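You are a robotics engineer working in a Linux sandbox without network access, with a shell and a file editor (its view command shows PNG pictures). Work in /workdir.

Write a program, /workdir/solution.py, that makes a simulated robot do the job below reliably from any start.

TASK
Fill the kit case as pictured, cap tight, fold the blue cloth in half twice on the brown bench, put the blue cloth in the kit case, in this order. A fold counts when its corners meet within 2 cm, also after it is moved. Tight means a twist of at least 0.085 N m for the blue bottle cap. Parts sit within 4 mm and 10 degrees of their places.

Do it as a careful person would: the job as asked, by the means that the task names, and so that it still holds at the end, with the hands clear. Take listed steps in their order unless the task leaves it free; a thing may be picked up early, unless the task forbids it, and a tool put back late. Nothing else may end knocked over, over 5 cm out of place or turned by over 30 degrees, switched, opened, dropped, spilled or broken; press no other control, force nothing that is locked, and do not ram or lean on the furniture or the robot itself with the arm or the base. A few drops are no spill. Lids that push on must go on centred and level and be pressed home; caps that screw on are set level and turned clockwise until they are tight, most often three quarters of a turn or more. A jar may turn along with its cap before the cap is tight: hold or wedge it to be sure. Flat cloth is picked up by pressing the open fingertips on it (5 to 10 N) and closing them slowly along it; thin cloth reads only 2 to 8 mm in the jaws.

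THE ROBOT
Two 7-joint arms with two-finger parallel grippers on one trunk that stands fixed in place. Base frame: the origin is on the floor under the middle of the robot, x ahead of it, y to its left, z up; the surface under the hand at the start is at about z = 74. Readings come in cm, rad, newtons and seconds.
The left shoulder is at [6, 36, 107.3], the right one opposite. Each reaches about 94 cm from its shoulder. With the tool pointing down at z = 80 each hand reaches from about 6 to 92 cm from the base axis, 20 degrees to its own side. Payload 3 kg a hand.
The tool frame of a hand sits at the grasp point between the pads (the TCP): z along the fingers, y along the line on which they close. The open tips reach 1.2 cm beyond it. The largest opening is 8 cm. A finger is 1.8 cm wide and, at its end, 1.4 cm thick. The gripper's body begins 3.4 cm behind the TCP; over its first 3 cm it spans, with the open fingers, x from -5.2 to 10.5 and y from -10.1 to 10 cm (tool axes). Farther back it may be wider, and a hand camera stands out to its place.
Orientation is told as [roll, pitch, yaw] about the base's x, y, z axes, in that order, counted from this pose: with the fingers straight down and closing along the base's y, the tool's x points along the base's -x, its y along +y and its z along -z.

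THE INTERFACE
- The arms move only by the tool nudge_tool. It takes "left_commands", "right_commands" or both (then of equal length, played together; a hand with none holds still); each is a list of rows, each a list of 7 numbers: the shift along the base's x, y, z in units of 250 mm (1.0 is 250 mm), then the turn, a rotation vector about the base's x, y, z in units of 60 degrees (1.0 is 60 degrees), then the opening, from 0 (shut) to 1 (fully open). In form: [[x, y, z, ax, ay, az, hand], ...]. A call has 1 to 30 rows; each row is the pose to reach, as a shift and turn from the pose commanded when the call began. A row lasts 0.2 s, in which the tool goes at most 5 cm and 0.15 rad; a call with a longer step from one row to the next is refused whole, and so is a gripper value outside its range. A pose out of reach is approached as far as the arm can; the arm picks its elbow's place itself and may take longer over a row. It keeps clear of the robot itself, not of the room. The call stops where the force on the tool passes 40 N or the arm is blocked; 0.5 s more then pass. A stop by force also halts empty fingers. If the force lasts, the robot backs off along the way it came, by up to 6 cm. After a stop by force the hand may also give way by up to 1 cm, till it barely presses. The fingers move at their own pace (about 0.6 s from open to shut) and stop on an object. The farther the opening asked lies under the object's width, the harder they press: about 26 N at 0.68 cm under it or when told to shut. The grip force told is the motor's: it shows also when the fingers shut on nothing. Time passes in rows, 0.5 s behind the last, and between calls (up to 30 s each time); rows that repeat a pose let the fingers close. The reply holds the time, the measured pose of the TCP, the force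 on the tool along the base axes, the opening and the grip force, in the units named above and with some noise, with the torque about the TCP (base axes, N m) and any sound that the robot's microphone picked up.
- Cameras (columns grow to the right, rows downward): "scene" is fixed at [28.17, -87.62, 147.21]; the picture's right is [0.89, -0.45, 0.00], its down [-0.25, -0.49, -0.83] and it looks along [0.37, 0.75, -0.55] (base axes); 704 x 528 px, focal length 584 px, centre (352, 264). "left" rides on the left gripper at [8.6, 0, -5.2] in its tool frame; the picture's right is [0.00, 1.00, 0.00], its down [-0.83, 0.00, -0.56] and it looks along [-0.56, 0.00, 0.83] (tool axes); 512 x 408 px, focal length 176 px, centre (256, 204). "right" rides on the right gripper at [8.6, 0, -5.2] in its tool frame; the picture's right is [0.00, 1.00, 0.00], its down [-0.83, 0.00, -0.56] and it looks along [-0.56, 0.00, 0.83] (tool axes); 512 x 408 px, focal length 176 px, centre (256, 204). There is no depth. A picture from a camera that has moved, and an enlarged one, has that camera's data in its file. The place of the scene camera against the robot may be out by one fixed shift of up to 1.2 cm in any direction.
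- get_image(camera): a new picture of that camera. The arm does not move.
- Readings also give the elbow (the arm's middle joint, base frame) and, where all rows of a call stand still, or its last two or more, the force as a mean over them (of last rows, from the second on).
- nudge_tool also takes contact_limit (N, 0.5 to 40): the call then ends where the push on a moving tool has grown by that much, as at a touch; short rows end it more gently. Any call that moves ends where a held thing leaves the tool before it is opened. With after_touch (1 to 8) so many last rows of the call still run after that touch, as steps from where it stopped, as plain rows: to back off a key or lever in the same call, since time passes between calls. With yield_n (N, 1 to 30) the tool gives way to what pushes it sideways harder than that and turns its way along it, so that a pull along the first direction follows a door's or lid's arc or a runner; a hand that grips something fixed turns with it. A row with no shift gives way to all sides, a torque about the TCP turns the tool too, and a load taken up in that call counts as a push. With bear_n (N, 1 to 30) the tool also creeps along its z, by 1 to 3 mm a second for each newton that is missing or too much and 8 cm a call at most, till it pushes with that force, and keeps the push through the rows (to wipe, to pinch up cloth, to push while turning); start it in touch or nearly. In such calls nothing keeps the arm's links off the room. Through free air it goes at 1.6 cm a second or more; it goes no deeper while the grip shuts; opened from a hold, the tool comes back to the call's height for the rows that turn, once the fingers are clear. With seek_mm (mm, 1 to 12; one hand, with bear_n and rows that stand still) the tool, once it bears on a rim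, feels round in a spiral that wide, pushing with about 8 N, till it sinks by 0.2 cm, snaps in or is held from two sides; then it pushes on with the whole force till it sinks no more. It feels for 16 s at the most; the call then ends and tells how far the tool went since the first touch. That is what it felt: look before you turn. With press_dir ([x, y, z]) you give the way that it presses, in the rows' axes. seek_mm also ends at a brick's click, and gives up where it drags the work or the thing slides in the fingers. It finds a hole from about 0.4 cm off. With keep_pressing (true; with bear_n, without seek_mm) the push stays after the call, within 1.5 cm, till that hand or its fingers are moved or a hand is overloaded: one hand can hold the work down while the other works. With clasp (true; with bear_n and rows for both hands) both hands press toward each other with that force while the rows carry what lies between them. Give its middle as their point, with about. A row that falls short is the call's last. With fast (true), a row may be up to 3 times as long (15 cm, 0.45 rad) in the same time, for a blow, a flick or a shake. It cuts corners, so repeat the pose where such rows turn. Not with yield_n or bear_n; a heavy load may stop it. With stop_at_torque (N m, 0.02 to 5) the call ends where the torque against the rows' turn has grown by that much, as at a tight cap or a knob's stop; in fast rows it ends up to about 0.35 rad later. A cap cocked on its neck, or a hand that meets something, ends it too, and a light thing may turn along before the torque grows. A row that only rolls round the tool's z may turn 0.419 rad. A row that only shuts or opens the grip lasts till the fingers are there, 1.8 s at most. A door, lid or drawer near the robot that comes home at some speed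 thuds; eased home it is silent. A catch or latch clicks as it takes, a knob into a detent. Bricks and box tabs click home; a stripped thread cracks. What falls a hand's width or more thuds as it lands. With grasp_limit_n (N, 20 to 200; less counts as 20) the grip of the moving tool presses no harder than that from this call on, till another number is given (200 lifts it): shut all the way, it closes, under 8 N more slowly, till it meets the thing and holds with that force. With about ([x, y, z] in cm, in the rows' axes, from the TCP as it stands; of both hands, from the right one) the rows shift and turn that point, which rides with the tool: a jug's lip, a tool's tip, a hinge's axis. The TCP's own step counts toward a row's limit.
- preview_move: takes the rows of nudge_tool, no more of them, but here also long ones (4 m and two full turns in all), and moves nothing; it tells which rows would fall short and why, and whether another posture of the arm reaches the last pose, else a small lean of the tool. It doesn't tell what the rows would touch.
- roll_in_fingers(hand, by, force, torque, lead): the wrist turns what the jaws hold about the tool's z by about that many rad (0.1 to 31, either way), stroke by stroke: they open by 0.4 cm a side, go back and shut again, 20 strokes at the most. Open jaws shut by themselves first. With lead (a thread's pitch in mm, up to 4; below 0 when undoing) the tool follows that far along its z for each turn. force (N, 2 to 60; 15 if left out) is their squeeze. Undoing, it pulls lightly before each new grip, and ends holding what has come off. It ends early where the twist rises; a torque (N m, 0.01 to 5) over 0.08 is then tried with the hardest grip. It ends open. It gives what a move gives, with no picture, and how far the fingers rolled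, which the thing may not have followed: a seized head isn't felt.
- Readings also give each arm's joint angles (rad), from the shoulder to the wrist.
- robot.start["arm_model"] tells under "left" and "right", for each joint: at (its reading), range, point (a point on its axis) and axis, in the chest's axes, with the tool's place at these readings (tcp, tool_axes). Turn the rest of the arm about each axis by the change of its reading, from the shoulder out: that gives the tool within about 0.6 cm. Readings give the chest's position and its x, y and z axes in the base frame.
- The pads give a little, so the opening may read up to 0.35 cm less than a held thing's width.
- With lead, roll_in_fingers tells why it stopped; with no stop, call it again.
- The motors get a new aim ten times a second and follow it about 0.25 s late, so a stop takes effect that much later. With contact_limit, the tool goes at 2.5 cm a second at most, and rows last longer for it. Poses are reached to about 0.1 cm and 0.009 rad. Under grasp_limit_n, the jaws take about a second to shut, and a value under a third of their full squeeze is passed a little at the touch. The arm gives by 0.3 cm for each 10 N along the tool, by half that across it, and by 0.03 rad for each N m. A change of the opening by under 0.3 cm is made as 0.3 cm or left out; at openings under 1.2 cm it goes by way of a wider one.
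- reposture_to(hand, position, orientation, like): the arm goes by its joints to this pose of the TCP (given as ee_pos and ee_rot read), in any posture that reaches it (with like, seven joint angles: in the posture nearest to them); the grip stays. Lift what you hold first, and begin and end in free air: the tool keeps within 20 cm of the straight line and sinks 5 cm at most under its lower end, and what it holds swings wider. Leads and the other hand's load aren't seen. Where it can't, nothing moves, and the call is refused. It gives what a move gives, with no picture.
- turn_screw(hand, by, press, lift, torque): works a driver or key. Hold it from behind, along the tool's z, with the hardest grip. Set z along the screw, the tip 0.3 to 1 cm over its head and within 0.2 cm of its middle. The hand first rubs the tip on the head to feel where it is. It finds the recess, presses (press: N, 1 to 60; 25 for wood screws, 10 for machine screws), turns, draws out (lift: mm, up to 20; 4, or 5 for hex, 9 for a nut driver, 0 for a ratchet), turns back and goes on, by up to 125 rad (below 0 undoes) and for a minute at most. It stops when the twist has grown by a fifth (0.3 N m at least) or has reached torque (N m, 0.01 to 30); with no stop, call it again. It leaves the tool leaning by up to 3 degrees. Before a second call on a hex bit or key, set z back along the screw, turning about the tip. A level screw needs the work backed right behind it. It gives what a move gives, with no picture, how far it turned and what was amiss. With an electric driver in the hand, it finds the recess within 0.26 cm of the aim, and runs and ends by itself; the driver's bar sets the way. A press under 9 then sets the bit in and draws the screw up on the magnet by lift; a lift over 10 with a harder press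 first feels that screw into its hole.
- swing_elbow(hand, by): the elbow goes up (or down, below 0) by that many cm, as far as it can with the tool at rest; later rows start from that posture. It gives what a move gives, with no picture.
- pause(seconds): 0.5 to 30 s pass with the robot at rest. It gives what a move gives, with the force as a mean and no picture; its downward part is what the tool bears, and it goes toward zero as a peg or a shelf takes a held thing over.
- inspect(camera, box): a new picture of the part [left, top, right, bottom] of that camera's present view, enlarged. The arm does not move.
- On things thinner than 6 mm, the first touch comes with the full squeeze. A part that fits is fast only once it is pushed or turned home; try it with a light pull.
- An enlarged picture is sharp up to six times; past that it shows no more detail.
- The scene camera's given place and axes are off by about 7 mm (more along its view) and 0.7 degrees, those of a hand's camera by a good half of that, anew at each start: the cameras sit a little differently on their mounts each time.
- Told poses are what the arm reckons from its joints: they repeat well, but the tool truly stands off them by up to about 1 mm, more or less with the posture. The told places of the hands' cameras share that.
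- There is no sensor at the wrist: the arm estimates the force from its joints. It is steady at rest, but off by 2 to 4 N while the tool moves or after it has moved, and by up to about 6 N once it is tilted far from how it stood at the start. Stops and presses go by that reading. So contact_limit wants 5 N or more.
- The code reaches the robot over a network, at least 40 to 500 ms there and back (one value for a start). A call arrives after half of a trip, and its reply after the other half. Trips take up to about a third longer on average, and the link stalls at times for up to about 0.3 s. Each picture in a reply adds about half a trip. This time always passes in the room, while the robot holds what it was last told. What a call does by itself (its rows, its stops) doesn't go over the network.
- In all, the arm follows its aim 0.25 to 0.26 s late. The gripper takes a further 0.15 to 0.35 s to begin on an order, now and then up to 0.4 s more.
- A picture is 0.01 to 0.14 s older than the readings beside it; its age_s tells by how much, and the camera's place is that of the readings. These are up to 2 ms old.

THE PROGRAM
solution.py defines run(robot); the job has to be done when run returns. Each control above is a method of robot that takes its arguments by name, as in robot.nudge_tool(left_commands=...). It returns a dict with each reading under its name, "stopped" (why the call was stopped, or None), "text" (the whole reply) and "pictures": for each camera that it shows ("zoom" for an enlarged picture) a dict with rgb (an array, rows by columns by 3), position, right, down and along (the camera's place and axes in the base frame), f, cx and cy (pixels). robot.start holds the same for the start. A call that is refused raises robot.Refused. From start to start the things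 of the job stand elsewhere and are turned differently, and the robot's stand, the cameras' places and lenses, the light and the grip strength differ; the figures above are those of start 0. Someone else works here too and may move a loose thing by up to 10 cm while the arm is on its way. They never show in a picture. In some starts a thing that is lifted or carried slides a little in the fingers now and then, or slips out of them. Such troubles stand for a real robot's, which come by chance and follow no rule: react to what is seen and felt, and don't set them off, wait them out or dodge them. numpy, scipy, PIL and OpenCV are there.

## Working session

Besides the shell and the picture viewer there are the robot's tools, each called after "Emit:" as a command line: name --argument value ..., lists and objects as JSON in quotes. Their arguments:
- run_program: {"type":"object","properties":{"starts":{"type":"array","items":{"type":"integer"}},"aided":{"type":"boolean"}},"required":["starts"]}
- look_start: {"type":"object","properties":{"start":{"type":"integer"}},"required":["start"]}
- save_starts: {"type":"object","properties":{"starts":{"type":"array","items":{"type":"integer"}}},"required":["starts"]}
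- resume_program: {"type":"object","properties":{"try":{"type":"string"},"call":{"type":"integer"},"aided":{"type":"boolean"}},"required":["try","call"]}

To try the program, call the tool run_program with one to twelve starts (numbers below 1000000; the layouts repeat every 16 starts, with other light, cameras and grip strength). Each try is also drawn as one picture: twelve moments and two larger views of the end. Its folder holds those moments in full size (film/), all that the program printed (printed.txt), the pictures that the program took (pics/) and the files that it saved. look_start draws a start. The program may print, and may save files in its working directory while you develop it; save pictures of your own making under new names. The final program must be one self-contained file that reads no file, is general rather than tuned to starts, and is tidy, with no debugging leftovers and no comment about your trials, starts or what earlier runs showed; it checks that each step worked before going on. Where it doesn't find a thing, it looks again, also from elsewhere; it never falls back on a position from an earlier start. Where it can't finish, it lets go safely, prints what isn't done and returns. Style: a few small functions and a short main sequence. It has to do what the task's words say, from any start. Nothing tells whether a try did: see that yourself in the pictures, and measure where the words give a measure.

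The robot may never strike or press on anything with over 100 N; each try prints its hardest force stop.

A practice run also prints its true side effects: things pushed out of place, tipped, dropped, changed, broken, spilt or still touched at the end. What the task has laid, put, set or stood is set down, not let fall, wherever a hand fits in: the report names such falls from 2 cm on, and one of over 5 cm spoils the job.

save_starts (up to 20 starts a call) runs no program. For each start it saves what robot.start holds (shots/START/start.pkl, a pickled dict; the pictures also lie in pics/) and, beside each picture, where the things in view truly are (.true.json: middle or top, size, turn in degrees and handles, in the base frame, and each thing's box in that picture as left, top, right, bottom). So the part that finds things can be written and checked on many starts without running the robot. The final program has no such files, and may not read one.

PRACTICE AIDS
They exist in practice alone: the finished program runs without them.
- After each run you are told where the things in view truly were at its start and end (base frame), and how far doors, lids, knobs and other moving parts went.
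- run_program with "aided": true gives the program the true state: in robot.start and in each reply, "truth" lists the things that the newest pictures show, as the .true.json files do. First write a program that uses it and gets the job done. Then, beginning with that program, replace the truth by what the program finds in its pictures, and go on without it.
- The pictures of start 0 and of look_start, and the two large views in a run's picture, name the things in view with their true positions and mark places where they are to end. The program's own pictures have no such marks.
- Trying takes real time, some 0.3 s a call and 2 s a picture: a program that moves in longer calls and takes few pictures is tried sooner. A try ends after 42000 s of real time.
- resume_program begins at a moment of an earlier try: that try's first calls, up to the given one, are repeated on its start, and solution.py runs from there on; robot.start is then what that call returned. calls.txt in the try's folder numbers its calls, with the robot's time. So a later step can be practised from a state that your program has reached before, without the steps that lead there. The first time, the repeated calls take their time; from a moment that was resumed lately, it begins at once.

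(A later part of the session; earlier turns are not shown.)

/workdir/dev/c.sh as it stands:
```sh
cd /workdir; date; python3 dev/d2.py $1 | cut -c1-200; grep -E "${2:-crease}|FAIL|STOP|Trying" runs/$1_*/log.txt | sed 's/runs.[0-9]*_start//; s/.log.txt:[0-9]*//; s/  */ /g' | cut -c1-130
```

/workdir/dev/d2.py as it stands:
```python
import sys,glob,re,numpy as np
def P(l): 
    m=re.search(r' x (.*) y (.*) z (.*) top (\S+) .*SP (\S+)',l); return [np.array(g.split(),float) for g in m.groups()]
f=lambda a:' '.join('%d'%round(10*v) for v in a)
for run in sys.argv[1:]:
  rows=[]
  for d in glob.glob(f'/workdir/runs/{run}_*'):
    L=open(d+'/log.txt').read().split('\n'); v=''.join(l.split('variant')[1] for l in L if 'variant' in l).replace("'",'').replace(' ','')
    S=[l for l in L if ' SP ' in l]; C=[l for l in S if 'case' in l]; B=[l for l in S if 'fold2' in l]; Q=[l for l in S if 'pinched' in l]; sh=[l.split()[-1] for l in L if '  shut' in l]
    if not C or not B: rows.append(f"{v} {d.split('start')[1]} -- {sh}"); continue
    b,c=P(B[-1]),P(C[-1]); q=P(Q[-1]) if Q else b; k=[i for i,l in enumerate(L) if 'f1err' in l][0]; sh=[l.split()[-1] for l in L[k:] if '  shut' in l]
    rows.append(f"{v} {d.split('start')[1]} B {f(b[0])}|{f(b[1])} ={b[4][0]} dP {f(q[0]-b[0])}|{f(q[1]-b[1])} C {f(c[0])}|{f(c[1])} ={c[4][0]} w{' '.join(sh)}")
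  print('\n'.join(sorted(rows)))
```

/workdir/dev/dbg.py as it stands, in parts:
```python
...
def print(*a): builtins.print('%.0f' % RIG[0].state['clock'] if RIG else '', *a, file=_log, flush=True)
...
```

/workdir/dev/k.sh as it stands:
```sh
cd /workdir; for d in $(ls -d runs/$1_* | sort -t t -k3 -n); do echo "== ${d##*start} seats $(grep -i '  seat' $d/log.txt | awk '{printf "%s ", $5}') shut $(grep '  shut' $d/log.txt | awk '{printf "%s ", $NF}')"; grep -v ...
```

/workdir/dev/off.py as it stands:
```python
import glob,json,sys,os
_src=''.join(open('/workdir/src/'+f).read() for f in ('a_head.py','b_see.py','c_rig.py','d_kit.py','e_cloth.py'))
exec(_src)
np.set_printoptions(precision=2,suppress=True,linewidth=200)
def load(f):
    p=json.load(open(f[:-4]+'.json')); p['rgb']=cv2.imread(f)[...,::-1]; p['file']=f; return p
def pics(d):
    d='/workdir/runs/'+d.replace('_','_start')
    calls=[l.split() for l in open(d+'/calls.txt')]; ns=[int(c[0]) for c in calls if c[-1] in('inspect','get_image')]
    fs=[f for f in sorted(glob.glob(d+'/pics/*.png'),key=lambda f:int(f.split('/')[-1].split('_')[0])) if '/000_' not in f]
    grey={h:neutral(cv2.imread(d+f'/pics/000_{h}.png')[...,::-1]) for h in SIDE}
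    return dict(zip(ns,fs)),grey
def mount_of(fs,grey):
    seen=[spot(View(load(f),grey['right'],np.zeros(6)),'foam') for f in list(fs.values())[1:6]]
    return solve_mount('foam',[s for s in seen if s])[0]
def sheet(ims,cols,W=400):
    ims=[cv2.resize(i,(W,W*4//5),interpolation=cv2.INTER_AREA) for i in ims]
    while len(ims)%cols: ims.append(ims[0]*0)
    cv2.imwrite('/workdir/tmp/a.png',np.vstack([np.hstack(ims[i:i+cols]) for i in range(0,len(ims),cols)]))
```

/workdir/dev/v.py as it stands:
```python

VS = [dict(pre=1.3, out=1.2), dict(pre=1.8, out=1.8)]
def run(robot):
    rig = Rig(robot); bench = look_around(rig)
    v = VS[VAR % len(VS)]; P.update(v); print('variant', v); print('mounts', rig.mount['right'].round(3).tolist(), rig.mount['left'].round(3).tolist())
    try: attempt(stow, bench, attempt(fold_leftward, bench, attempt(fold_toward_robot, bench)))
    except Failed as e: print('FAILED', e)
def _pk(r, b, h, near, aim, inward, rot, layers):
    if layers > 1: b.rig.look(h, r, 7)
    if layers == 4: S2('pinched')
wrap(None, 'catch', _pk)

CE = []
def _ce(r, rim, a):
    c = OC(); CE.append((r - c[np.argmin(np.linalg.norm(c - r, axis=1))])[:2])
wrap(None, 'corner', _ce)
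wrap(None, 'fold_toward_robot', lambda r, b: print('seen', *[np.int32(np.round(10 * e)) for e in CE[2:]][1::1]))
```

Emit:
run_program --starts '[284,285,286,287,288,289,290,293,294,295,296,297]' --aided true

```text
start 284: the program ran to its end; ended at 644 s after 385 calls; force stops 0; side effects: none; picture: runs/151_start284/film.png
truly, at the start (base frame, cm): silver dip bottle middle [64.6, 27.9, 77.6], turned -18.0 degrees; red polish pot middle [48.7, 21.5, 76.1], turned 161.0 degrees; round brush middle [70.7, 20.5, 79.2], turned 67.0 degrees; blue bottle cap middle [58.5, 32.6, 74.8], turned -101.0 degrees; white pot lid middle [44.9, 28.4, 74.5], turned -148.0 degrees; blue cloth middle [49.7, -7.0, 74.0], its own corners [[31.3, 5.4, 74.1], [37.2, -24.3, 74.1], [67.1, -18.9, 74.1], [61.2, 10.8, 74.1]], 100% lying open; brown bench top [64.0, -7.0, 74.0], turned -90.0 degrees; kit case top [46.0, -37.0, 74.4], turned -90.0 degrees; brush block middle [70.7, 20.5, 75.2], turned -113.0 degrees; care kit leaflet middle [84.4, -12.3, 87.3], turned -87.0 degrees; kit case middle [49.0, -37.0, 75.5], turned -90.0 degrees
truly, at the end (base frame, cm): silver dip bottle middle [59.7, -30.4, 78.0], turned -38.0 degrees; red polish pot middle [59.6, -37.5, 76.5], turned 178.0 degrees; round brush middle [59.5, -44.0, 79.1], turned 64.0 degrees; blue bottle cap middle [59.7, -30.4, 81.0], turned 51.0 degrees; white pot lid middle [59.6, -37.5, 78.5], turned -139.0 degrees; blue cloth middle [46.0, -36.9, 75.2], its own corners [[38.7, -31.1, 74.7], [39.5, -29.7, 75.2], [38.1, -31.1, 74.7], [38.5, -31.1, 74.5]], 25% lying open; brown bench top [64.0, -7.0, 74.0], turned -90.0 degrees; kit case top [46.1, -37.0, 74.4], turned -90.0 degrees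; kit case middle [49.1, -37.0, 75.5], turned -90.0 degrees; care kit leaflet middle [84.4, -12.3, 87.3], turned -87.0 degrees

start 285: the program ran to its end; ended at 656 s after 362 calls; force stops 0; side effects: none; picture: runs/151_start285/film.png
truly, at the start (base frame, cm): silver dip bottle middle [49.0, 33.3, 77.6], turned 43.0 degrees; red polish pot middle [53.9, 23.8, 76.1], turned -135.0 degrees; round brush middle [63.9, 19.2, 79.2], turned 95.0 degrees; blue bottle cap middle [47.2, 21.2, 74.8], turned 39.0 degrees; white pot lid middle [64.6, 34.8, 74.5], turned 169.0 degrees; blue cloth middle [57.0, -3.2, 74.0], its own corners [[39.2, 10.1, 74.1], [43.6, -19.8, 74.1], [73.7, -16.0, 74.1], [69.4, 13.9, 74.1]], 100% lying open; brown bench top [69.0, -2.0, 74.0], turned -90.0 degrees; kit case top [51.0, -32.0, 74.4], turned -90.0 degrees; brush block middle [63.9, 19.2, 75.2], turned -85.0 degrees; kit case middle [54.0, -32.0, 75.5], turned -90.0 degrees
truly, at the end (base frame, cm): silver dip bottle middle [64.6, -25.4, 78.0], turned -4.0 degrees; red polish pot middle [64.6, -32.6, 76.5], turned -129.0 degrees; round brush middle [64.6, -39.0, 79.1], turned 105.0 degrees; blue bottle cap middle [64.6, -25.4, 81.0], turned -126.0 degrees; white pot lid middle [64.6, -32.6, 78.5], turned 163.0 degrees; blue cloth middle [50.6, -32.7, 75.3], its own corners [[42.8, -27.7, 74.6], [43.6, -26.0, 74.8], [43.4, -25.7, 74.9], [43.3, -27.6, 74.5]], 24% lying open; brown bench top [69.0, -2.0, 74.0], turned -90.0 degrees; kit case top [51.1, -32.0, 74.4], turned -90.0 degrees; kit case middle [54.1, -32.0, 75.5], turned -90.0 degrees

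start 286: the program ran to its end; ended at 797 s after 449 calls; force stops 0; side effects: none; picture: runs/151_start286/film.png
truly, at the start (base frame, cm): silver dip bottle middle [62.7, 29.0, 77.6], turned -15.0 degrees; red polish pot middle [58.5, 36.8, 76.1], turned 177.0 degrees; round brush middle [51.0, 27.1, 79.2], turned 98.0 degrees; blue bottle cap middle [31.4, 29.9, 74.8], turned -59.0 degrees; white pot lid middle [40.1, 24.7, 74.5], turned -43.0 degrees; blue cloth middle [43.3, 0.8, 74.0], its own corners [[28.4, 17.2, 74.1], [27.0, -13.0, 74.1], [57.3, -15.0, 74.1], [58.7, 15.3, 74.1]], 100% lying open; brown bench top [54.0, -2.0, 74.0], turned -90.0 degrees; kit case top [36.0, -32.0, 74.4], turned -90.0 degrees; care kit leaflet middle [70.1, -4.0, 87.3], turned -90.0 degrees; brush block middle [51.0, 27.1, 75.2], turned -82.0 degrees; kit case middle [39.0, -32.0, 75.5], turned -90.0 degrees
truly, at the end (base frame, cm): silver dip bottle middle [49.6, -25.6, 78.0], turned -31.0 degrees; red polish pot middle [49.5, -32.5, 76.5], turned 142.0 degrees; round brush middle [49.6, -39.1, 79.1], turned 83.0 degrees; blue bottle cap middle [49.6, -25.6, 81.0], turned 79.0 degrees; white pot lid middle [49.5, -32.5, 78.5], turned -5.0 degrees; blue cloth middle [35.8, -32.3, 75.5], its own corners [[28.4, -26.3, 74.6], [29.0, -26.2, 74.7], [28.8, -25.8, 74.8], [28.4, -26.3, 74.5]], 22% lying open; brown bench top [54.0, -2.0, 74.0], turned -90.0 degrees; kit case top [36.1, -32.0, 74.4], turned -90.0 degrees; kit case middle [39.1, -32.0, 75.5], turned -90.0 degrees; brush block middle [51.0, 27.1, 75.2], turned -82.0 degrees; care kit leaflet middle [70.1, -4.0, 87.3], turned -90.0 degrees

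start 287: the program ran to its end; ended at 669 s after 315 calls; force stops 0; side effects: none; picture: runs/151_start287/film.png
truly, at the start (base frame, cm): silver dip bottle middle [58.3, 35.1, 77.6], turned 6.0 degrees; red polish pot middle [40.8, 33.1, 76.1], turned 111.0 degrees; round brush middle [58.0, 19.9, 79.2], turned 88.0 degrees; blue bottle cap middle [33.4, 16.9, 74.8], turned -130.0 degrees; white pot lid middle [25.6, 20.6, 74.5], turned 136.0 degrees; blue cloth middle [41.8, -2.0, 74.0], its own corners [[24.9, 12.4, 74.1], [27.4, -17.7, 74.1], [57.7, -15.8, 74.1], [55.2, 14.3, 74.1]], 100% lying open; brown bench top [54.0, -2.0, 74.0], turned -90.0 degrees; kit case top [36.0, -32.0, 74.4], turned -90.0 degrees; care kit leaflet middle [73.2, -14.8, 87.3], turned -95.0 degrees; brush block middle [58.0, 19.9, 75.2], turned -92.0 degrees; kit case middle [39.0, -32.0, 75.5], turned -90.0 degrees
truly, at the end (base frame, cm): silver dip bottle middle [49.6, -25.3, 78.0], turned -55.0 degrees; red polish pot middle [49.6, -32.3, 76.5], turned 118.0 degrees; round brush middle [49.6, -39.0, 79.1], turned 75.0 degrees; blue bottle cap middle [49.6, -25.3, 81.0], turned -21.0 degrees; white pot lid middle [49.6, -32.3, 78.5], turned 150.0 degrees; blue cloth middle [35.6, -32.7, 75.0], its own corners [[27.4, -26.2, 74.5], [28.7, -26.1, 75.6], [28.4, -27.4, 75.5], [29.7, -24.6, 74.5]], 25% lying open; brown bench top [54.0, -2.0, 74.0], turned -90.0 degrees; kit case top [36.1, -31.9, 74.4], turned -90.0 degrees; kit case middle [39.1, -31.9, 75.5], turned -90.0 degrees; care kit leaflet middle [73.2, -14.8, 87.3], turned -95.0 degrees

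start 288: the program ran to its end; ended at 723 s after 422 calls; force stops 0; side effects: none; picture: runs/151_start288/film.png
truly, at the start (base frame, cm): silver dip bottle middle [71.6, 45.4, 77.6], turned 162.0 degrees; red polish pot middle [42.6, 40.7, 76.1], turned 57.0 degrees; round brush middle [70.7, 36.8, 79.2], turned 89.0 degrees; blue bottle cap middle [42.3, 31.1, 74.8], turned 29.0 degrees; white pot lid middle [52.6, 33.1, 74.5], turned 79.0 degrees; blue cloth middle [51.8, 6.5, 74.0], its own corners [[35.5, 21.6, 74.1], [36.8, -8.7, 74.1], [67.1, -8.0, 74.1], [65.9, 22.2, 74.1]], 100% lying open; brown bench top [64.0, 8.0, 74.0], turned -90.0 degrees; kit case top [46.0, -22.0, 74.4], turned -90.0 degrees; brush block middle [70.7, 36.8, 75.2], turned -91.0 degrees; kit case middle [49.0, -22.0, 75.5], turned -90.0 degrees
truly, at the end (base frame, cm): silver dip bottle middle [59.6, -15.7, 78.0], turned -155.0 degrees; red polish pot middle [59.7, -22.6, 76.5], turned 42.0 degrees; round brush middle [59.6, -29.2, 79.1], turned 79.0 degrees; blue bottle cap middle [59.6, -15.7, 81.0], turned 127.0 degrees; white pot lid middle [59.7, -22.6, 78.5], turned 76.0 degrees; blue cloth middle [46.0, -22.0, 75.1], its own corners [[38.5, -15.8, 75.1], [38.7, -15.8, 75.2], [38.9, -15.4, 75.3], [38.3, -16.0, 74.5]], 24% lying open; brown bench top [64.0, 8.0, 74.0], turned -90.0 degrees; kit case top [46.2, -22.1, 74.4], turned -90.0 degrees; kit case middle [49.2, -22.1, 75.5], turned -90.0 degrees; care kit leaflet middle [84.4, -3.9, 87.3], turned -85.0 degrees; brush block middle [70.7, 36.8, 75.2], turned -91.0 degrees

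start 289: the program ran to its end; ended at 708 s after 375 calls; force stops 0; side effects: none; picture: runs/151_start289/film.png
truly, at the start (base frame, cm): silver dip bottle middle [55.4, 30.1, 77.6], turned 78.0 degrees; red polish pot middle [65.5, 22.0, 76.1], turned 85.0 degrees; round brush middle [71.9, 18.4, 79.2], turned 70.0 degrees; blue bottle cap middle [52.2, 22.5, 74.8], turned 43.0 degrees; white pot lid middle [76.3, 31.2, 74.5], turned -166.0 degrees; blue cloth middle [60.6, -1.2, 74.0], its own corners [[44.3, 13.9, 74.1], [45.5, -16.3, 74.1], [75.9, -15.7, 74.1], [74.7, 14.5, 74.1]], 100% lying open; brown bench top [79.0, -2.0, 74.0], turned -90.0 degrees; kit case top [61.0, -32.0, 74.4], turned -90.0 degrees; brush block middle [71.9, 18.4, 75.2], turned -110.0 degrees; kit case middle [64.0, -32.0, 75.5], turned -90.0 degrees
truly, at the end (base frame, cm): silver dip bottle middle [74.8, -25.4, 78.0], turned 50.0 degrees; red polish pot middle [74.8, -32.7, 76.5], turned 116.0 degrees; round brush middle [74.6, -39.0, 79.1], turned 88.0 degrees; blue bottle cap middle [74.8, -25.4, 81.0], turned -128.0 degrees; white pot lid middle [74.8, -32.7, 78.5], turned -159.0 degrees; blue cloth middle [61.0, -31.6, 75.1], its own corners [[53.0, -25.6, 74.5], [53.0, -25.7, 75.0], [53.2, -25.6, 75.0], [54.1, -25.5, 74.5]], 24% lying open; brown bench top [79.0, -2.0, 74.0], turned -90.0 degrees; kit case top [61.2, -32.0, 74.4], turned -90.0 degrees; kit case middle [64.2, -32.0, 75.5], turned -90.0 degrees

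start 290: the program ran to its end; ended at 549 s after 299 calls; force stops 0; side effects: none; picture: runs/151_start290/film.png
truly, at the start (base frame, cm): silver dip bottle middle [42.5, 35.9, 77.6], turned 15.0 degrees; red polish pot middle [39.1, 20.5, 76.1], turned -105.0 degrees; round brush middle [58.3, 29.7, 79.2], turned 72.0 degrees; blue bottle cap middle [45.2, 17.8, 74.8], turned 147.0 degrees; white pot lid middle [51.2, 25.2, 74.5], turned -174.0 degrees; blue cloth middle [47.2, -3.1, 74.0], its own corners [[30.1, 11.1, 74.1], [33.0, -19.0, 74.1], [63.3, -16.7, 74.1], [60.4, 13.4, 74.1]], 100% lying open; brown bench top [59.0, -2.0, 74.0], turned -90.0 degrees; kit case top [41.0, -32.0, 74.4], turned -90.0 degrees; brush block middle [58.3, 29.7, 75.2], turned -108.0 degrees; kit case middle [44.0, -32.0, 75.5], turned -90.0 degrees; care kit leaflet middle [77.0, 8.0, 87.3], turned -101.0 degrees
truly, at the end (base frame, cm): silver dip bottle middle [54.7, -25.4, 78.0], turned -23.0 degrees; red polish pot middle [54.7, -32.5, 76.5], turned -95.0 degrees; round brush middle [54.6, -39.0, 79.1], turned 68.0 degrees; blue bottle cap middle [54.7, -25.4, 81.0], turned -129.0 degrees; white pot lid middle [54.7, -32.5, 78.5], turned -142.0 degrees; blue cloth middle [40.7, -32.1, 75.2], its own corners [[33.0, -26.5, 74.9], [32.9, -26.6, 75.1], [32.7, -26.2, 75.2], [33.1, -26.4, 74.5]], 24% lying open; brown bench top [59.0, -2.0, 74.0], turned -90.0 degrees; kit case top [41.2, -32.0, 74.4], turned -90.0 degrees; kit case middle [44.2, -32.0, 75.5], turned -90.0 degrees; brush block middle [58.3, 29.7, 75.2], turned -108.0 degrees

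start 293: the program ran to its end; ended at 996 s after 515 calls; force stops 0; side effects: none; picture: runs/151_start293/film.png
truly, at the start (base frame, cm): silver dip bottle middle [51.9, 21.5, 77.6], turned 180.0 degrees; red polish pot middle [71.7, 29.1, 76.1], turned -112.0 degrees; round brush middle [54.9, 28.1, 79.2], turned 83.0 degrees; blue bottle cap middle [68.2, 19.9, 74.8], turned -161.0 degrees; white pot lid middle [49.5, 36.3, 74.5], turned -71.0 degrees; blue cloth middle [60.0, -1.9, 74.0], its own corners [[43.7, 13.2, 74.1], [45.0, -17.1, 74.1], [75.3, -16.4, 74.1], [74.1, 13.9, 74.1]], 100% lying open; brown bench top [69.0, -2.0, 74.0], turned -90.0 degrees; kit case top [51.0, -32.0, 74.4], turned -90.0 degrees; brush block middle [54.9, 28.1, 75.2], turned -97.0 degrees; kit case middle [54.0, -32.0, 75.5], turned -90.0 degrees; care kit leaflet middle [88.3, 3.4, 87.3], turned -96.0 degrees
truly, at the end (base frame, cm): silver dip bottle middle [64.7, -25.5, 78.0], turned 156.0 degrees; red polish pot middle [64.7, -32.7, 76.5], turned -106.0 degrees; round brush middle [64.5, -39.1, 79.1], turned 81.0 degrees; blue bottle cap middle [64.7, -25.5, 81.0], turned -47.0 degrees; white pot lid middle [64.7, -32.7, 78.5], turned -48.0 degrees; blue cloth middle [50.9, -31.9, 75.1], its own corners [[43.0, -26.4, 74.6], [43.6, -25.0, 75.2], [42.6, -26.5, 75.1], [43.7, -26.2, 74.5]], 26% lying open; brown bench top [69.0, -2.0, 74.0], turned -90.0 degrees; kit case top [51.1, -32.0, 74.4], turned -90.0 degrees; kit case middle [54.1, -32.1, 75.5], turned -90.0 degrees; brush block middle [54.9, 28.2, 75.2], turned -97.0 degrees

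start 294: the program ran to its end; ended at 634 s after 366 calls; force stops 0; side effects: none; picture: runs/151_start294/film.png
truly, at the start (base frame, cm): silver dip bottle middle [42.4, 17.3, 77.6], turned 95.0 degrees; red polish pot middle [47.6, 25.9, 76.1], turned 19.0 degrees; round brush middle [65.8, 28.8, 79.2], turned 113.0 degrees; blue bottle cap middle [33.7, 19.5, 74.8], turned 112.0 degrees; white pot lid middle [74.7, 17.6, 74.5], turned -156.0 degrees; blue cloth middle [42.4, -1.1, 74.0], its own corners [[26.3, 14.2, 74.1], [27.2, -16.0, 74.1], [57.5, -15.8, 74.1], [56.7, 14.5, 74.1]], 100% lying open; brown bench top [59.0, -2.0, 74.0], turned -90.0 degrees; kit case top [41.0, -32.0, 74.4], turned -90.0 degrees; care kit leaflet middle [77.3, -9.7, 87.3], turned -85.0 degrees; brush block middle [65.8, 28.8, 75.2], turned -67.0 degrees; kit case middle [44.0, -32.0, 75.5], turned -90.0 degrees
truly, at the end (base frame, cm): silver dip bottle middle [54.7, -25.4, 78.0], turned 72.0 degrees; red polish pot middle [54.7, -32.6, 76.5], turned 35.0 degrees; round brush middle [54.7, -39.0, 79.1], turned 105.0 degrees; blue bottle cap middle [54.7, -25.4, 81.0], turned -100.0 degrees; white pot lid middle [54.7, -32.6, 78.5], turned -66.0 degrees; blue cloth middle [41.1, -31.9, 75.2], its own corners [[33.5, -26.1, 74.5], [33.6, -26.3, 74.9], [33.2, -26.0, 75.0], [33.2, -26.3, 74.5]], 23% lying open; brown bench top [59.0, -2.0, 74.0], turned -90.0 degrees; kit case top [41.2, -32.0, 74.4], turned -90.0 degrees; kit case middle [44.2, -32.0, 75.5], turned -90.0 degrees; care kit leaflet middle [77.0, -10.7, 87.3], turned -84.0 degrees; brush block middle [65.8, 28.8, 75.2], turned -67.0 degrees

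start 295: the program ran to its end; ended at 1011 s after 549 calls; force stops 0; side effects: none; picture: runs/151_start295/film.png
truly, at the start (base frame, cm): silver dip bottle middle [37.9, 48.3, 77.6], turned 138.0 degrees; red polish pot middle [33.7, 35.4, 76.1], turned 39.0 degrees; round brush middle [58.9, 23.6, 79.2], turned 81.0 degrees; blue bottle cap middle [48.4, 21.5, 74.8], turned -63.0 degrees; white pot lid middle [31.5, 24.8, 74.5], turned -101.0 degrees; blue cloth middle [36.0, 3.5, 74.0], its own corners [[19.7, 18.6, 74.1], [20.9, -11.6, 74.1], [51.3, -11.0, 74.1], [50.1, 19.2, 74.1]], 100% lying open; brown bench top [54.0, 3.0, 74.0], turned -90.0 degrees; kit case top [36.0, -27.0, 74.4], turned -90.0 degrees; care kit leaflet middle [76.8, -5.4, 87.3], turned -91.0 degrees; kit case middle [39.0, -27.0, 75.5], turned -90.0 degrees; brush block middle [58.9, 23.6, 75.2], turned -99.0 degrees
truly, at the end (base frame, cm): silver dip bottle middle [49.7, -20.5, 78.0], turned 74.0 degrees; red polish pot middle [49.5, -27.6, 76.5], turned -68.0 degrees; round brush middle [49.6, -34.1, 79.1], turned 75.0 degrees; blue bottle cap middle [49.7, -20.5, 81.0], turned 107.0 degrees; white pot lid middle [49.5, -27.6, 78.5], turned -97.0 degrees; blue cloth middle [35.6, -27.2, 75.0], its own corners [[27.5, -21.5, 74.6], [27.8, -21.6, 74.8], [27.5, -21.5, 74.9], [27.2, -21.4, 74.5]], 24% lying open; brown bench top [54.0, 3.0, 74.0], turned -90.0 degrees; kit case top [36.1, -27.0, 74.4], turned -90.0 degrees; kit case middle [39.1, -27.0, 75.5], turned -90.0 degrees; care kit leaflet middle [76.8, -5.4, 87.3], turned -91.0 degrees

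start 296: the program ran to its end; ended at 679 s after 316 calls; force stops 0; side effects: none; picture: runs/151_start296/film.png
truly, at the start (base frame, cm): silver dip bottle middle [47.5, 26.4, 77.6], turned -97.0 degrees; red polish pot middle [53.3, 19.0, 76.1], turned 121.0 degrees; round brush middle [74.3, 18.1, 79.2], turned 71.0 degrees; blue bottle cap middle [42.1, 16.7, 74.8], turned 82.0 degrees; white pot lid middle [69.8, 35.3, 74.5], turned 95.0 degrees; blue cloth middle [56.9, -2.9, 74.0], its own corners [[41.0, 12.6, 74.1], [41.5, -17.7, 74.1], [71.9, -17.7, 74.1], [71.4, 12.5, 74.1]], 100% lying open; brown bench top [69.0, -2.0, 74.0], turned -90.0 degrees; kit case top [51.0, -32.0, 74.4], turned -90.0 degrees; care kit leaflet middle [87.7, -13.6, 87.3], turned -102.0 degrees; kit case middle [54.0, -32.0, 75.5], turned -90.0 degrees; brush block middle [74.3, 18.1, 75.2], turned -109.0 degrees
truly, at the end (base frame, cm): silver dip bottle middle [64.6, -25.4, 78.0], turned -154.0 degrees; red polish pot middle [64.4, -32.5, 76.5], turned 142.0 degrees; round brush middle [64.5, -39.0, 79.1], turned 76.0 degrees; blue bottle cap middle [64.6, -25.4, 81.0], turned -158.0 degrees; white pot lid middle [64.4, -32.5, 78.5], turned 90.0 degrees; blue cloth middle [50.7, -32.2, 75.1], its own corners [[42.2, -27.3, 74.6], [42.3, -26.9, 74.9], [41.6, -28.0, 75.2], [43.4, -26.9, 74.5]], 24% lying open; brown bench top [69.0, -2.0, 74.0], turned -90.0 degrees; kit case top [51.1, -32.0, 74.4], turned -90.0 degrees; kit case middle [54.1, -32.0, 75.5], turned -90.0 degrees; care kit leaflet middle [87.7, -13.6, 87.3], turned -102.0 degrees

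start 297: the program ran to its end; ended at 977 s after 604 calls; force stops 0; side effects: none; picture: runs/151_start297/film.png
truly, at the start (base frame, cm): silver dip bottle middle [47.3, 23.5, 77.6], turned 160.0 degrees; red polish pot middle [38.3, 24.5, 76.1], turned -163.0 degrees; round brush middle [71.7, 18.7, 79.2], turned 104.0 degrees; blue bottle cap middle [56.7, 24.3, 74.8], turned -17.0 degrees; white pot lid middle [64.1, 21.4, 74.5], turned -71.0 degrees; blue cloth middle [57.1, -3.5, 74.0], its own corners [[39.9, 10.6, 74.1], [43.0, -19.5, 74.1], [73.3, -17.0, 74.1], [70.2, 13.1, 74.1]], 100% lying open; brown bench top [69.0, -2.0, 74.0], turned -90.0 degrees; kit case top [51.0, -32.0, 74.4], turned -90.0 degrees; brush block middle [71.7, 18.7, 75.2], turned -76.0 degrees; kit case middle [54.0, -32.0, 75.5], turned -90.0 degrees; care kit leaflet middle [88.0, 1.0, 87.3], turned -89.0 degrees
truly, at the end (base frame, cm): silver dip bottle middle [64.8, -25.4, 78.0], turned 163.0 degrees; red polish pot middle [64.7, -32.5, 76.5], turned -170.0 degrees; round brush middle [64.7, -39.0, 79.1], turned 108.0 degrees; blue bottle cap middle [64.8, -25.4, 81.0], turned 108.0 degrees; white pot lid middle [64.7, -32.5, 78.5], turned -49.0 degrees; blue cloth middle [51.2, -32.4, 75.2], its own corners [[43.6, -26.3, 74.6], [44.3, -26.2, 74.9], [44.1, -25.8, 75.0], [43.1, -26.6, 74.5]], 24% lying open; brown bench top [69.0, -2.0, 74.0], turned -90.0 degrees; kit case top [51.2, -32.0, 74.4], turned -90.0 degrees; kit case middle [54.2, -32.0, 75.5], turned -90.0 degrees
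```

```bash
cd /workdir && sh dev/c.sh 151 xxx; sh dev/k.sh 151 'HOLD|SEAT|NOT P|LYING|NONE|tight|Stopped|reach'
```

```text
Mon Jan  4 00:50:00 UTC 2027
 284 B 1 8 1|-2 8 0 =1.4 dP 0 0 1|2 2 7 C 2 10 -4|0 14 0 =2.0 w0.31 0.36
 285 B -6 1 -4|-4 12 5 =1.8 dP 0 0 4|3 1 11 C -5 3 1|-1 16 19 =2.1 w0.36 1.3 u0.5
 286 B 2 4 0|1 7 1 =1.1 dP 0 -1 2|1 0 9 C 0 6 4|0 1 5 =0.7 w0.46 0.46
 287 B -37 -25 -30|11 21 7 =3.9 dP 3 2 0|11 3 2 C -23 -10 -13|-16 -15 -28 =3.2 w0.4 0.33
 288 B -3 -2 -4|-5 3 -3 =0.9 dP 0 0 5|0 2 9 C 2 4 6|2 2 6 =1.2 w0.53 0.61
 289 B -7 -6 -5|-2 5 -4 =1.0 dP -1 -1 1|1 1 9 C -11 -11 -9|-1 -2 -1 =1.2 w0.48 0.64
 290 B 6 1 -3|1 2 -6 =1.3 dP -3 0 4|0 1 13 C -1 -2 -4|-1 -2 2 =0.8 w0.4 0.56
 293 B -3 4 -1|-1 12 4 =1.7 dP -2 -2 0|1 2 5 C -7 -1 -11|-2 12 -3 =1.8 w0.31 0.62
 294 B 4 6 0|0 4 -4 =1.1 dP -1 -2 2|0 1 12 C 3 4 0|2 0 3 =0.6 w0.46 0.58
 295 B 9 8 -1|3 1 -8 =1.6 dP -1 -2 1|1 2 11 C 3 6 3|-1 -2 -1 =0.7 w0.46 0.59
 296 B -12 -7 -5|-4 6 -2 =1.3 dP -1 0 -6|0 0 -6 C -12 -11 -18|-4 0 -11 =2.2 w0.36 0.62
 297 B -4 2 -2|-1 5 -2 =1.0 dP -1 -1 2|0 0 11 C 5 12 10|3 4 8 =1.4 w0.41 0.36
286 STOP #175 stopped in row 12 (right hand): the held thing left the tool; the commanded pose is now the measured one
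286 Trying again: the pot is not in the fingers.
287 STOP #125 stopped in row 8 (left hand): the held thing left the tool; the commanded pose is now the measured one
287 Trying again: the pot is not in the fingers.
287 Trying again: the hand cannot get at the lid.
293 STOP #150 stopped in row 9 (left hand): the held thing left the tool; the commanded pose is now the measured one
293 Trying again: the pot is not in the fingers.
293 Trying again: the pot is not in the fingers.
293 STOP #189 stopped in row 9 (left hand): the held thing left the tool; the commanded pose is now the measured one
293 Trying again: the pot is not in the fingers.
295 STOP #57 stopped in row 5 (right hand): the held thing left the tool; the commanded pose is now the measured one
295 Trying again: the bottle is not in the fingers.
295 Trying again: the pot is not in the fingers.
295 STOP #213 stopped in row 5 (left hand): the held thing left the tool; the commanded pose is now the measured one
295 Trying again: the pot is not in the fingers.
295 Trying again: the hand cannot get at the pot.
295 Trying again: the hand cannot get at the pot.
295 Trying again: the hand cannot get at the pot.
295 Trying again: the hand cannot get at the pot.
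295 Trying again: the hand cannot get at the pot.
295 Trying again: the hand cannot get at the pot.
295 STOP #337 stopped in row 9 (right hand): the held thing left the tool; the commanded pose is now the measured one
295 Trying again: the pot is not in the fingers.
296 Trying again: the cap is not in the fingers.
297 Trying again: the pot is not in the fingers.
297 STOP #165 stopped in row 8 (left hand): the held thing left the tool; the commanded pose is now the measured one
297 Trying again: the pot is not in the fingers.
297 STOP #429 stopped in row 30 (right hand): the held thing left the tool; the commanded pose is now the measured one
297 Trying again: the lid is not in the fingers.
== 284 seats 1 3 3 1 5  shut 0.21 0.0 0.21 0.31 0.36 
  HOLD #92 cap [0.04 0.05 0.36] -1.3333333333333335 true [0.11 0.08 0.33] 0
  SEAT brush True 5 [83.3  83.34 80.96] [ 0.05 -0.03] 1.00
== 285 seats 1 3 1 1 1  shut 0.22 0.22 0.36 1.3 u0.5 
== 286 seats 1 5 7 1 1 2  shut 0.24 0.2 0.46 0.46 
  SEAT cap True 5 [82.91 82.92 82.03] [ 0.05 -0.08] 1.18
  NOT PACKED pot [29.9, 7.7, 76.2] tilt 0 yaw 140.0
  HOLD #244 pot [ 0.62  0.03 -0.31] -9.333333333333334 true [ 0.17  0.   -0.17] 9
  SEAT pot False 7 [80.58 80.57 80.48] [-0.02 -0.03] 0.59
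  HOLD #251 pot [ 0.68 -0.02 -0.33] -10.333333333333334 true [ 0.25  0.   -0.14] 10
  NOT PACKED pot [30.9, 21.1, 76.1] tilt 0 yaw 144.0
  #444 right hand out of reach, approached as far as the arm can: row 5 (row 5: the arm would meet the robot's body; short by 1.1 cm and 0.0
  #446 right hand out of reach, approached as far as the arm can: row 1 (row 1: the arm would meet the robot's body; short by 2.7 cm and 0.0
== 287 seats 1 1 1 1 1  shut 0.23 0.2 0.4 0.33 
  NOT PACKED pot [37.9, 30.1, 76.1] tilt 0 yaw 109.0
  NOT PACKED lid [30.8, 22.0, 74.5] tilt 0 yaw 148.0
== 288 seats 1 2 1 2 11  shut 0.2 0.26 0.53 0.61 
  SEAT brush True 11 [83.36 83.37 81.04] [-0.05 -0.05] 0.99
== 289 seats 1 5 1 1 3  shut 0.23 0.23 0.48 0.64 
  SEAT cap True 5 [83.06 83.07 82.17] [ 0.13 -0.11] 1.16
== 290 seats 1 2 1 1 1  shut 0.22 0.16 0.2 0.4 0.56 
== 293 seats 1 2 1 2 14  shut 0.22 0.22 0.31 0.62 
  NOT PACKED pot [70.8, 24.1, 76.1] tilt 0 yaw -115.0
  NOT PACKED pot [66.3, 21.4, 76.1] tilt 0 yaw -115.0
  NOT PACKED pot [63.3, 15.3, 76.1] tilt 0 yaw -119.0
  HOLD #316 brush [ 0.56 -0.05  0.  ] -3.3333333333333335 true [ 0.09 -0.02  0.22] 3
  SEAT brush True 14 [83.14 83.21 80.8 ] [0. 0.] 0.99
== 294 seats 1 1 5 1 5  shut 0.19 0.06 0.19 0.46 0.58 
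  SEAT pot True 5 [80.66 80.81 78.5 ] [ 0.   -0.08] 0.61
  SEAT brush True 5 [83.22 83.3  80.91] [-0.03  0.  ] 0.99
== 295 seats 1 10 1 1 3  shut 0.19 0.21 0.46 0.59 
  NOT PACKED bottle [54.0, -2.9, 77.6] tilt 0 yaw 80.0
  SEAT cap True 10 [83.   83.01 82.12] [0.05 0.02] 1.15
  NOT PACKED pot [34.5, 40.6, 76.1] tilt 0 yaw 38.0
  NOT PACKED pot [35.0, 39.2, 76.1] tilt 0 yaw 35.0
  #227 left hand out of reach, approached as far as the arm can: row 2 (row 2: joint 4 at its end (1 is at the shoulder); short by 2.9 cm an
  NOT PACKED pot [35.0, 39.2, 76.1] tilt 0 yaw 35.0
  #241 left hand out of reach, approached as far as the arm can: row 2 (row 2: joint 4 at its end (1 is at the shoulder); short by 2.9 cm an
  NOT PACKED pot [35.0, 39.2, 76.1] tilt 0 yaw 35.0
  #255 left hand out of reach, approached as far as the arm can: row 2 (row 2: joint 4 at its end (1 is at the shoulder); short by 2.9 cm an
  NOT PACKED pot [35.0, 39.2, 76.1] tilt 0 yaw 35.0
  #269 left hand out of reach, approached as far as the arm can: row 2 (row 2: joint 4 at its end (1 is at the shoulder); short by 2.9 cm an
  NOT PACKED pot [35.0, 39.2, 76.1] tilt 0 yaw 35.0
  #283 left hand out of reach, approached as far as the arm can: row 2 (row 2: joint 4 at its end (1 is at the shoulder); short by 2.9 cm an
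  NOT PACKED pot [35.0, 39.2, 76.1] tilt 0 yaw 35.0
  #297 left hand out of reach, approached as far as the arm can: row 2 (row 2: joint 4 at its end (1 is at the shoulder); short by 2.9 cm an
  NOT PACKED pot [35.0, 39.2, 76.1] tilt 0 yaw 35.0
  HOLD #321 pot [-0.08  0.07  0.3 ] 1.0 true [0.14 0.01 0.  ] 0
  NOT PACKED pot [37.7, 14.1, 76.2] tilt 0 yaw -81.0
== 296 seats 1 2 1 1 1  shut 0.22 0.22 0.36 0.62 
  NOT PACKED cap [43.3, 25.7, 74.8] tilt 0 yaw 80.0
  HOLD #169 lid [-0.   -0.    0.54] 0.0 true [-0.01 -0.05  0.49] 0
== 297 seats 1 2 1 30 2 1  shut 0.2 0.22 0.41 0.36 
  NOT PACKED pot [40.5, 34.1, 76.1] tilt 0 yaw -174.0
  NOT PACKED pot [42.4, 27.6, 76.1] tilt 0 yaw 179.0
  HOLD #225 lid [ 0.33 -0.03 -0.  ] 0.33333333333333326 true [-0.11 -0.06  0.24] 0
  HOLD #276 lid [ 0.35 -0.03 -0.  ] -1.3333333333333335 true [-0.2  -0.05  0.31] 0
  SEAT lid False 30 [80.4  79.86 80.41] [0.05 0.  ] 0.85
  NOT PACKED lid [46.4, 0.7, 74.6] tilt 0 yaw -77.0
```

```bash
cd /workdir && cat dev/z.py; cat > tmp/t.py <<'E'
exec(open('/workdir/dev/off.py').read())
ims=[]
for s in (284,285,296,293,290):
    fs,grey=pics(f'151_{s}'); k=list(fs)
    ims.append(cv2.imread(fs[k[-1]]))
fs,grey=pics('151_287'); k=list(fs); print(k[-16:])
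for i in (-15,-14,-13,-12,-11,-10,-9): ims.append(cv2.imread(fs[k[i]]))
sheet(ims,4,400)
E
python3 tmp/t.py; grep -E "f1err" runs/151*/log.txt | sed 's/runs.151_start//; s/.log.txt:[0-9]*//'
```

```text
import sys,glob,cv2,numpy as np
W=int(sys.argv[1]); cols=1600//W; ims=[]
for r in sys.argv[2:]:
    for f in sorted(glob.glob(f'/workdir/runs/{r}_*/pics/*zoom.png'),key=lambda f:int(f.split('/')[-1].split('_')[0])):
        im=cv2.resize(cv2.imread(f),(W,W*4//5),interpolation=cv2.INTER_AREA); cv2.putText(im,r+':'+f.split('/')[-1][:3],(3,14),0,.5,(0,255,255),1); ims.append(im)
cols=min(cols,len(ims))
while len(ims)%cols: ims.append(ims[0]*0)
cv2.imwrite('/workdir/tmp/a.png',np.vstack([np.hstack(ims[i:i+cols]) for i in range(0,len(ims),cols)]))
[233, 243, 245, 247, 254, 263, 264, 271, 274, 276, 278, 290, 295, 298, 300, 315]
284 f1err [ 0.3 -0.4  0.4] [1.4 0.3 0.1] [16.  31.1]
285 f1err [-0.4 -0.5  0.1] [1.  0.3 0.2] [15.6 30.9]
286 f1err [ 0.5 -0.3  0.3] [0.8 0.6 0.2] [15.9 31. ]
287 f1err [-3.2  0.1  1.3] [ 1.1 -0.2  0.1] [15.5 30.9]
288 f1err [-0.2 -1.4  1.3] [0.7 0.1 0.1] [15.7 31. ]
289 f1err [-0.7 -0.5  0. ] [0.7 0.3 0.2] [15.6 31.1]
290 f1err [ 0.5 -0.2  0.8] [1.1 0.4 0.2] [15.9 31. ]
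293 f1err [-0.3 -0.5  0.1] [0.8 0.4 0.1] [15.8 30.9]
294 f1err [ 0.6 -0.3  0.1] [1.4 0.5 0.1] [15.9 31. ]
295 f1err [1.5 0.  0.1] [1.2 0.7 0.2] [16.2 31.1]
296 f1err [-1.1 -0.7  0.1] [0.2 0.3 0.2] [15.5 31. ]
297 f1err [-0.3 -0.5  0. ] [1.2 0.4 0.1] [15.8 30.9]
```

View /workdir/tmp/a.png

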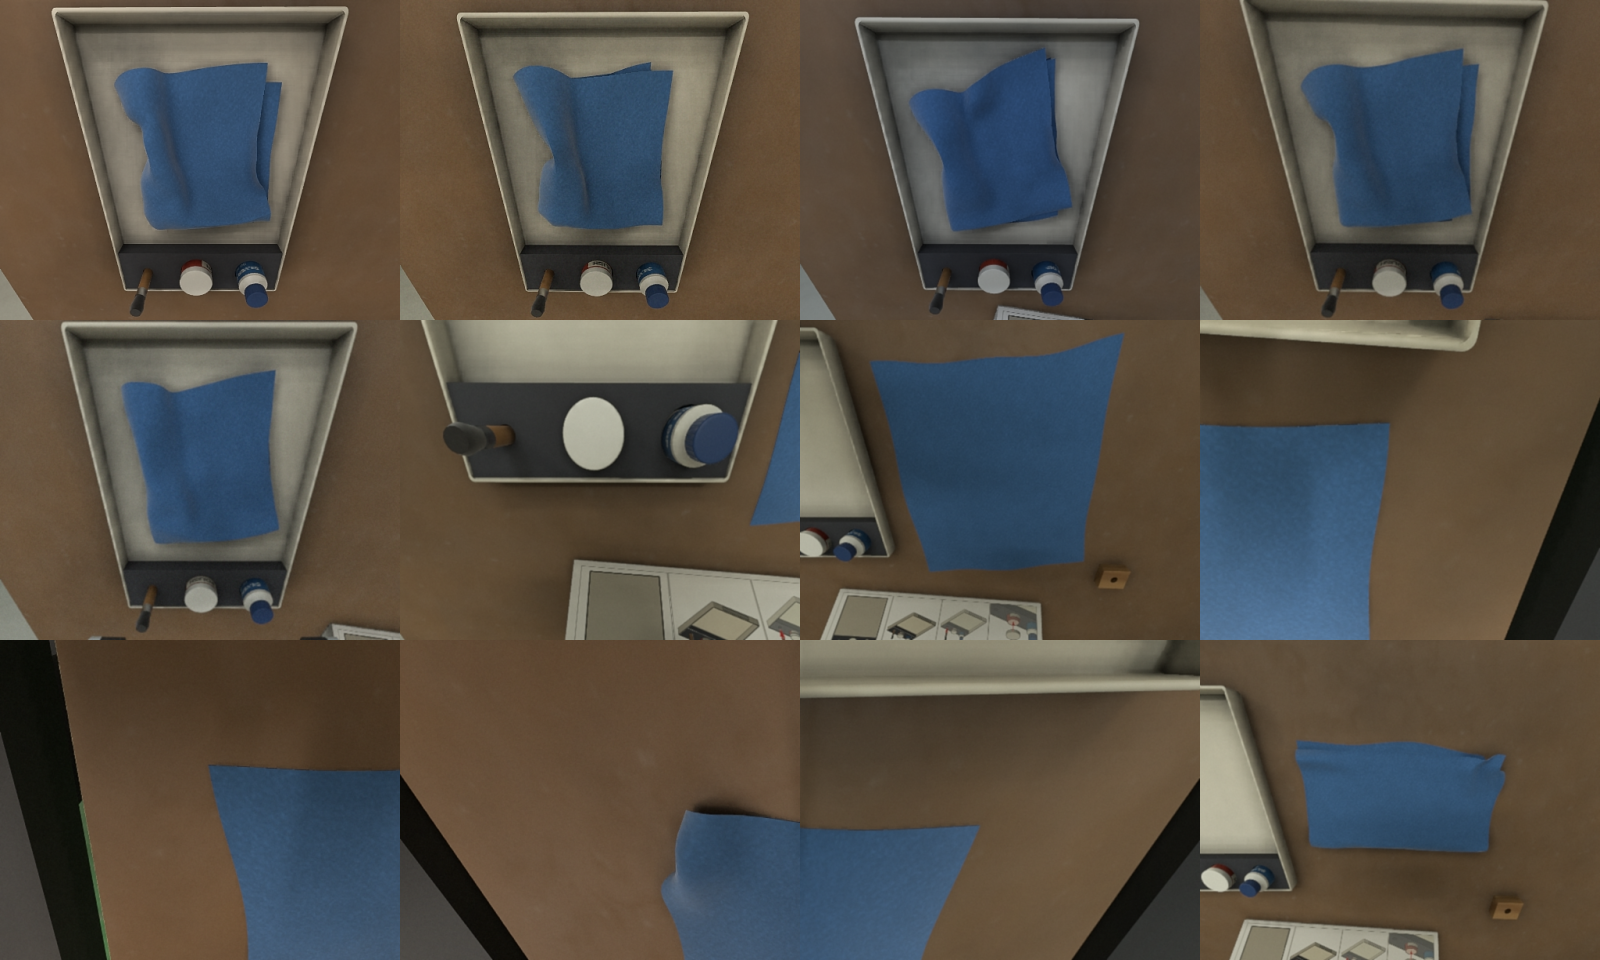

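```bash
cd /workdir && for v in 2 3 4 5 6; do echo "--v$v"; sed -n '/^def fold_toward_robot/,/^def [a-z_]*(bench, [cm]/p' dev/e_cloth_v$v.py | grep -A7 "ends = " | cut -c1-170 | tail -7; done; cat dev/m.py dev/h0.py dev/vs.py | cut -c1-200; sed -n 1,12p dev/w5.py | cut -c1-200
```

```text
--v2
--v3
    yaw = bearing(ends[0] - ends[1]) - 90 + P['skew']
    end, u = sum(ends) / 2 + P['ahead'] * way(yaw) + P['side'] * Y, way(yaw)
    both([(end + 3 * u, 5.2, yaw, 30), (end, 3.2, yaw, 30)], step=1.5)
    both([(end - 3 * u, 3.2, yaw, 30)], 6, rows=2, hold=2)
    both([(end - 3 * u, 14, yaw, 0)], 6, step=2)
    return sum(ends) / 2 + CLOTH / 4 * u

--v4
    yaw = bearing(ends[0] - ends[1]) - 90 + P['skew']
    end, u = sum(ends) / 2 + P['ahead'] * way(yaw) + P['side'] * Y, way(yaw)
    both([(end + 3 * u, 5.2, yaw, 30), (end, 3.2, yaw, 30)], step=1.5)
    both([(end - 3 * u, 3.2, yaw, 30)], 6, rows=2, hold=2)
    both([(end - 3 * u, 14, yaw, 0)], 6, step=2)
    return sum(ends) / 2 + CLOTH / 4 * u

--v5
    yaw = bearing(ends[0] - ends[1]) - 90 + P['skew']
    end, u = sum(ends) / 2 + P['ahead'] * way(yaw) + P['side'] * Y, way(yaw)
    both([(end + 3 * u, 5.2, yaw, 30), (end, 3.2, yaw, 30)], step=1.5)
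    both([(end - 3 * u, 3.2, yaw, 30)], 6, rows=2, hold=2)
    both([(end - 3 * u, 14, yaw, 0)], 6, step=2)
    return sum(ends) / 2 + CLOTH / 4 * u

--v6
    yaw = bearing(ends[0] - ends[1]) - 90 + P['skew']
    end, u = sum(ends) / 2 + P['ahead'] * way(yaw) + P['side'] * Y, way(yaw)
    both([(end + 3 * u, 5.2, yaw, 30), (end, 3.2, yaw, 30)], step=1.5)
    both([(end - 3 * u, 3.2, yaw, 30)], 6, rows=2, hold=2)
    both([(end - 3 * u, 14, yaw, 0)], 6, step=2)
    return sum(ends) / 2 + CLOTH / 4 * u


MOUNTS = {252: [-0.233, 0.333, -0.195, -0.202, -0.162, -0.268], 246: [-0.36, 0.108, -0.467, 0.027, -0.118, -0.26], 240: [0.13, 0.095, -0.142, -0.083, 0.134, -0.014], 250: [-0.413, -0.371, 0.152, 0.189

RUN, START = map(int, re.findall(r'(\d+)_start(\d+)', os.getcwd())[-1])
def _resume_init(s, robot):
    s.robot = Spy(robot); s.state = robot.start if 'left_ee_pos' in robot.start else s.robot.pause(seconds=0.5)
    s.aim = {hand: (*s.pose(hand), 8.0) for hand in SIDE}; s.sounds = ""
    s.mount = {hand: np.zeros(6) for hand in SIDE}; RIG.append(s); s.mount['right'] = np.array(MOUNTS.get(START, np.zeros(6)))
    s.robot.start = {'pictures': {hand: s.robot.get_image(camera=hand)["pictures"][hand] for hand in SIDE}}
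    s.grey = {hand: neutral(s.robot.start["pictures"][hand]["rgb"]) for hand in SIDE}
Rig.__init__ = _resume_init

R0 = 145; VS = [dict()]

def run(robot):
    V = dict(lift=0.2, out=4, h=1.2, more=1.3, path=((-9, 9.5, -15), (-6.5, 8, 0), (-4, 5.5, 10), (-2, 3.5, 15), (-0.5, 2.5, 15), (0, 1.3, 12))); V.update(VS[(RUN - R0) % len(VS)]); print(START, VS[(R
    rig = Rig(robot); h = 'left'; p, R = rig.pose(h); rig.aim[h] = (p, R, 0); pin = at(p, BENCH)
    u = unit(at(R.apply(-X), 0)); v = np.cross(Z, u); R = facing(bearing(u))
    rig.robot.get_image(camera='scene'); A = OC()[3].copy(); far = max((OC()[[0, 3]] - pin) @ v)
    hinge = pin + ((far + 4.6) / 2 - 4.6) * v; radius = gap(pin, hinge) - 0.5
    def swing(centre, radius, *stages):
        rig.move({h: [tips(centre - radius * way(angle)[0] * v, 0.45 + radius * way(angle)[1], pitch(v, lean) * R) for angle, lean in stages]}, step=1.5)
    def see(tag):
        rig.look(h); S2('\n  ' + tag + ' F %s A %s' % (rig.state['left_contact_force'][2], (OC()[3] - A)[:2]))
    swing(hinge, radius, (15, -10), (30, -25), (50, -35), (70, -35), (90, -30))
```

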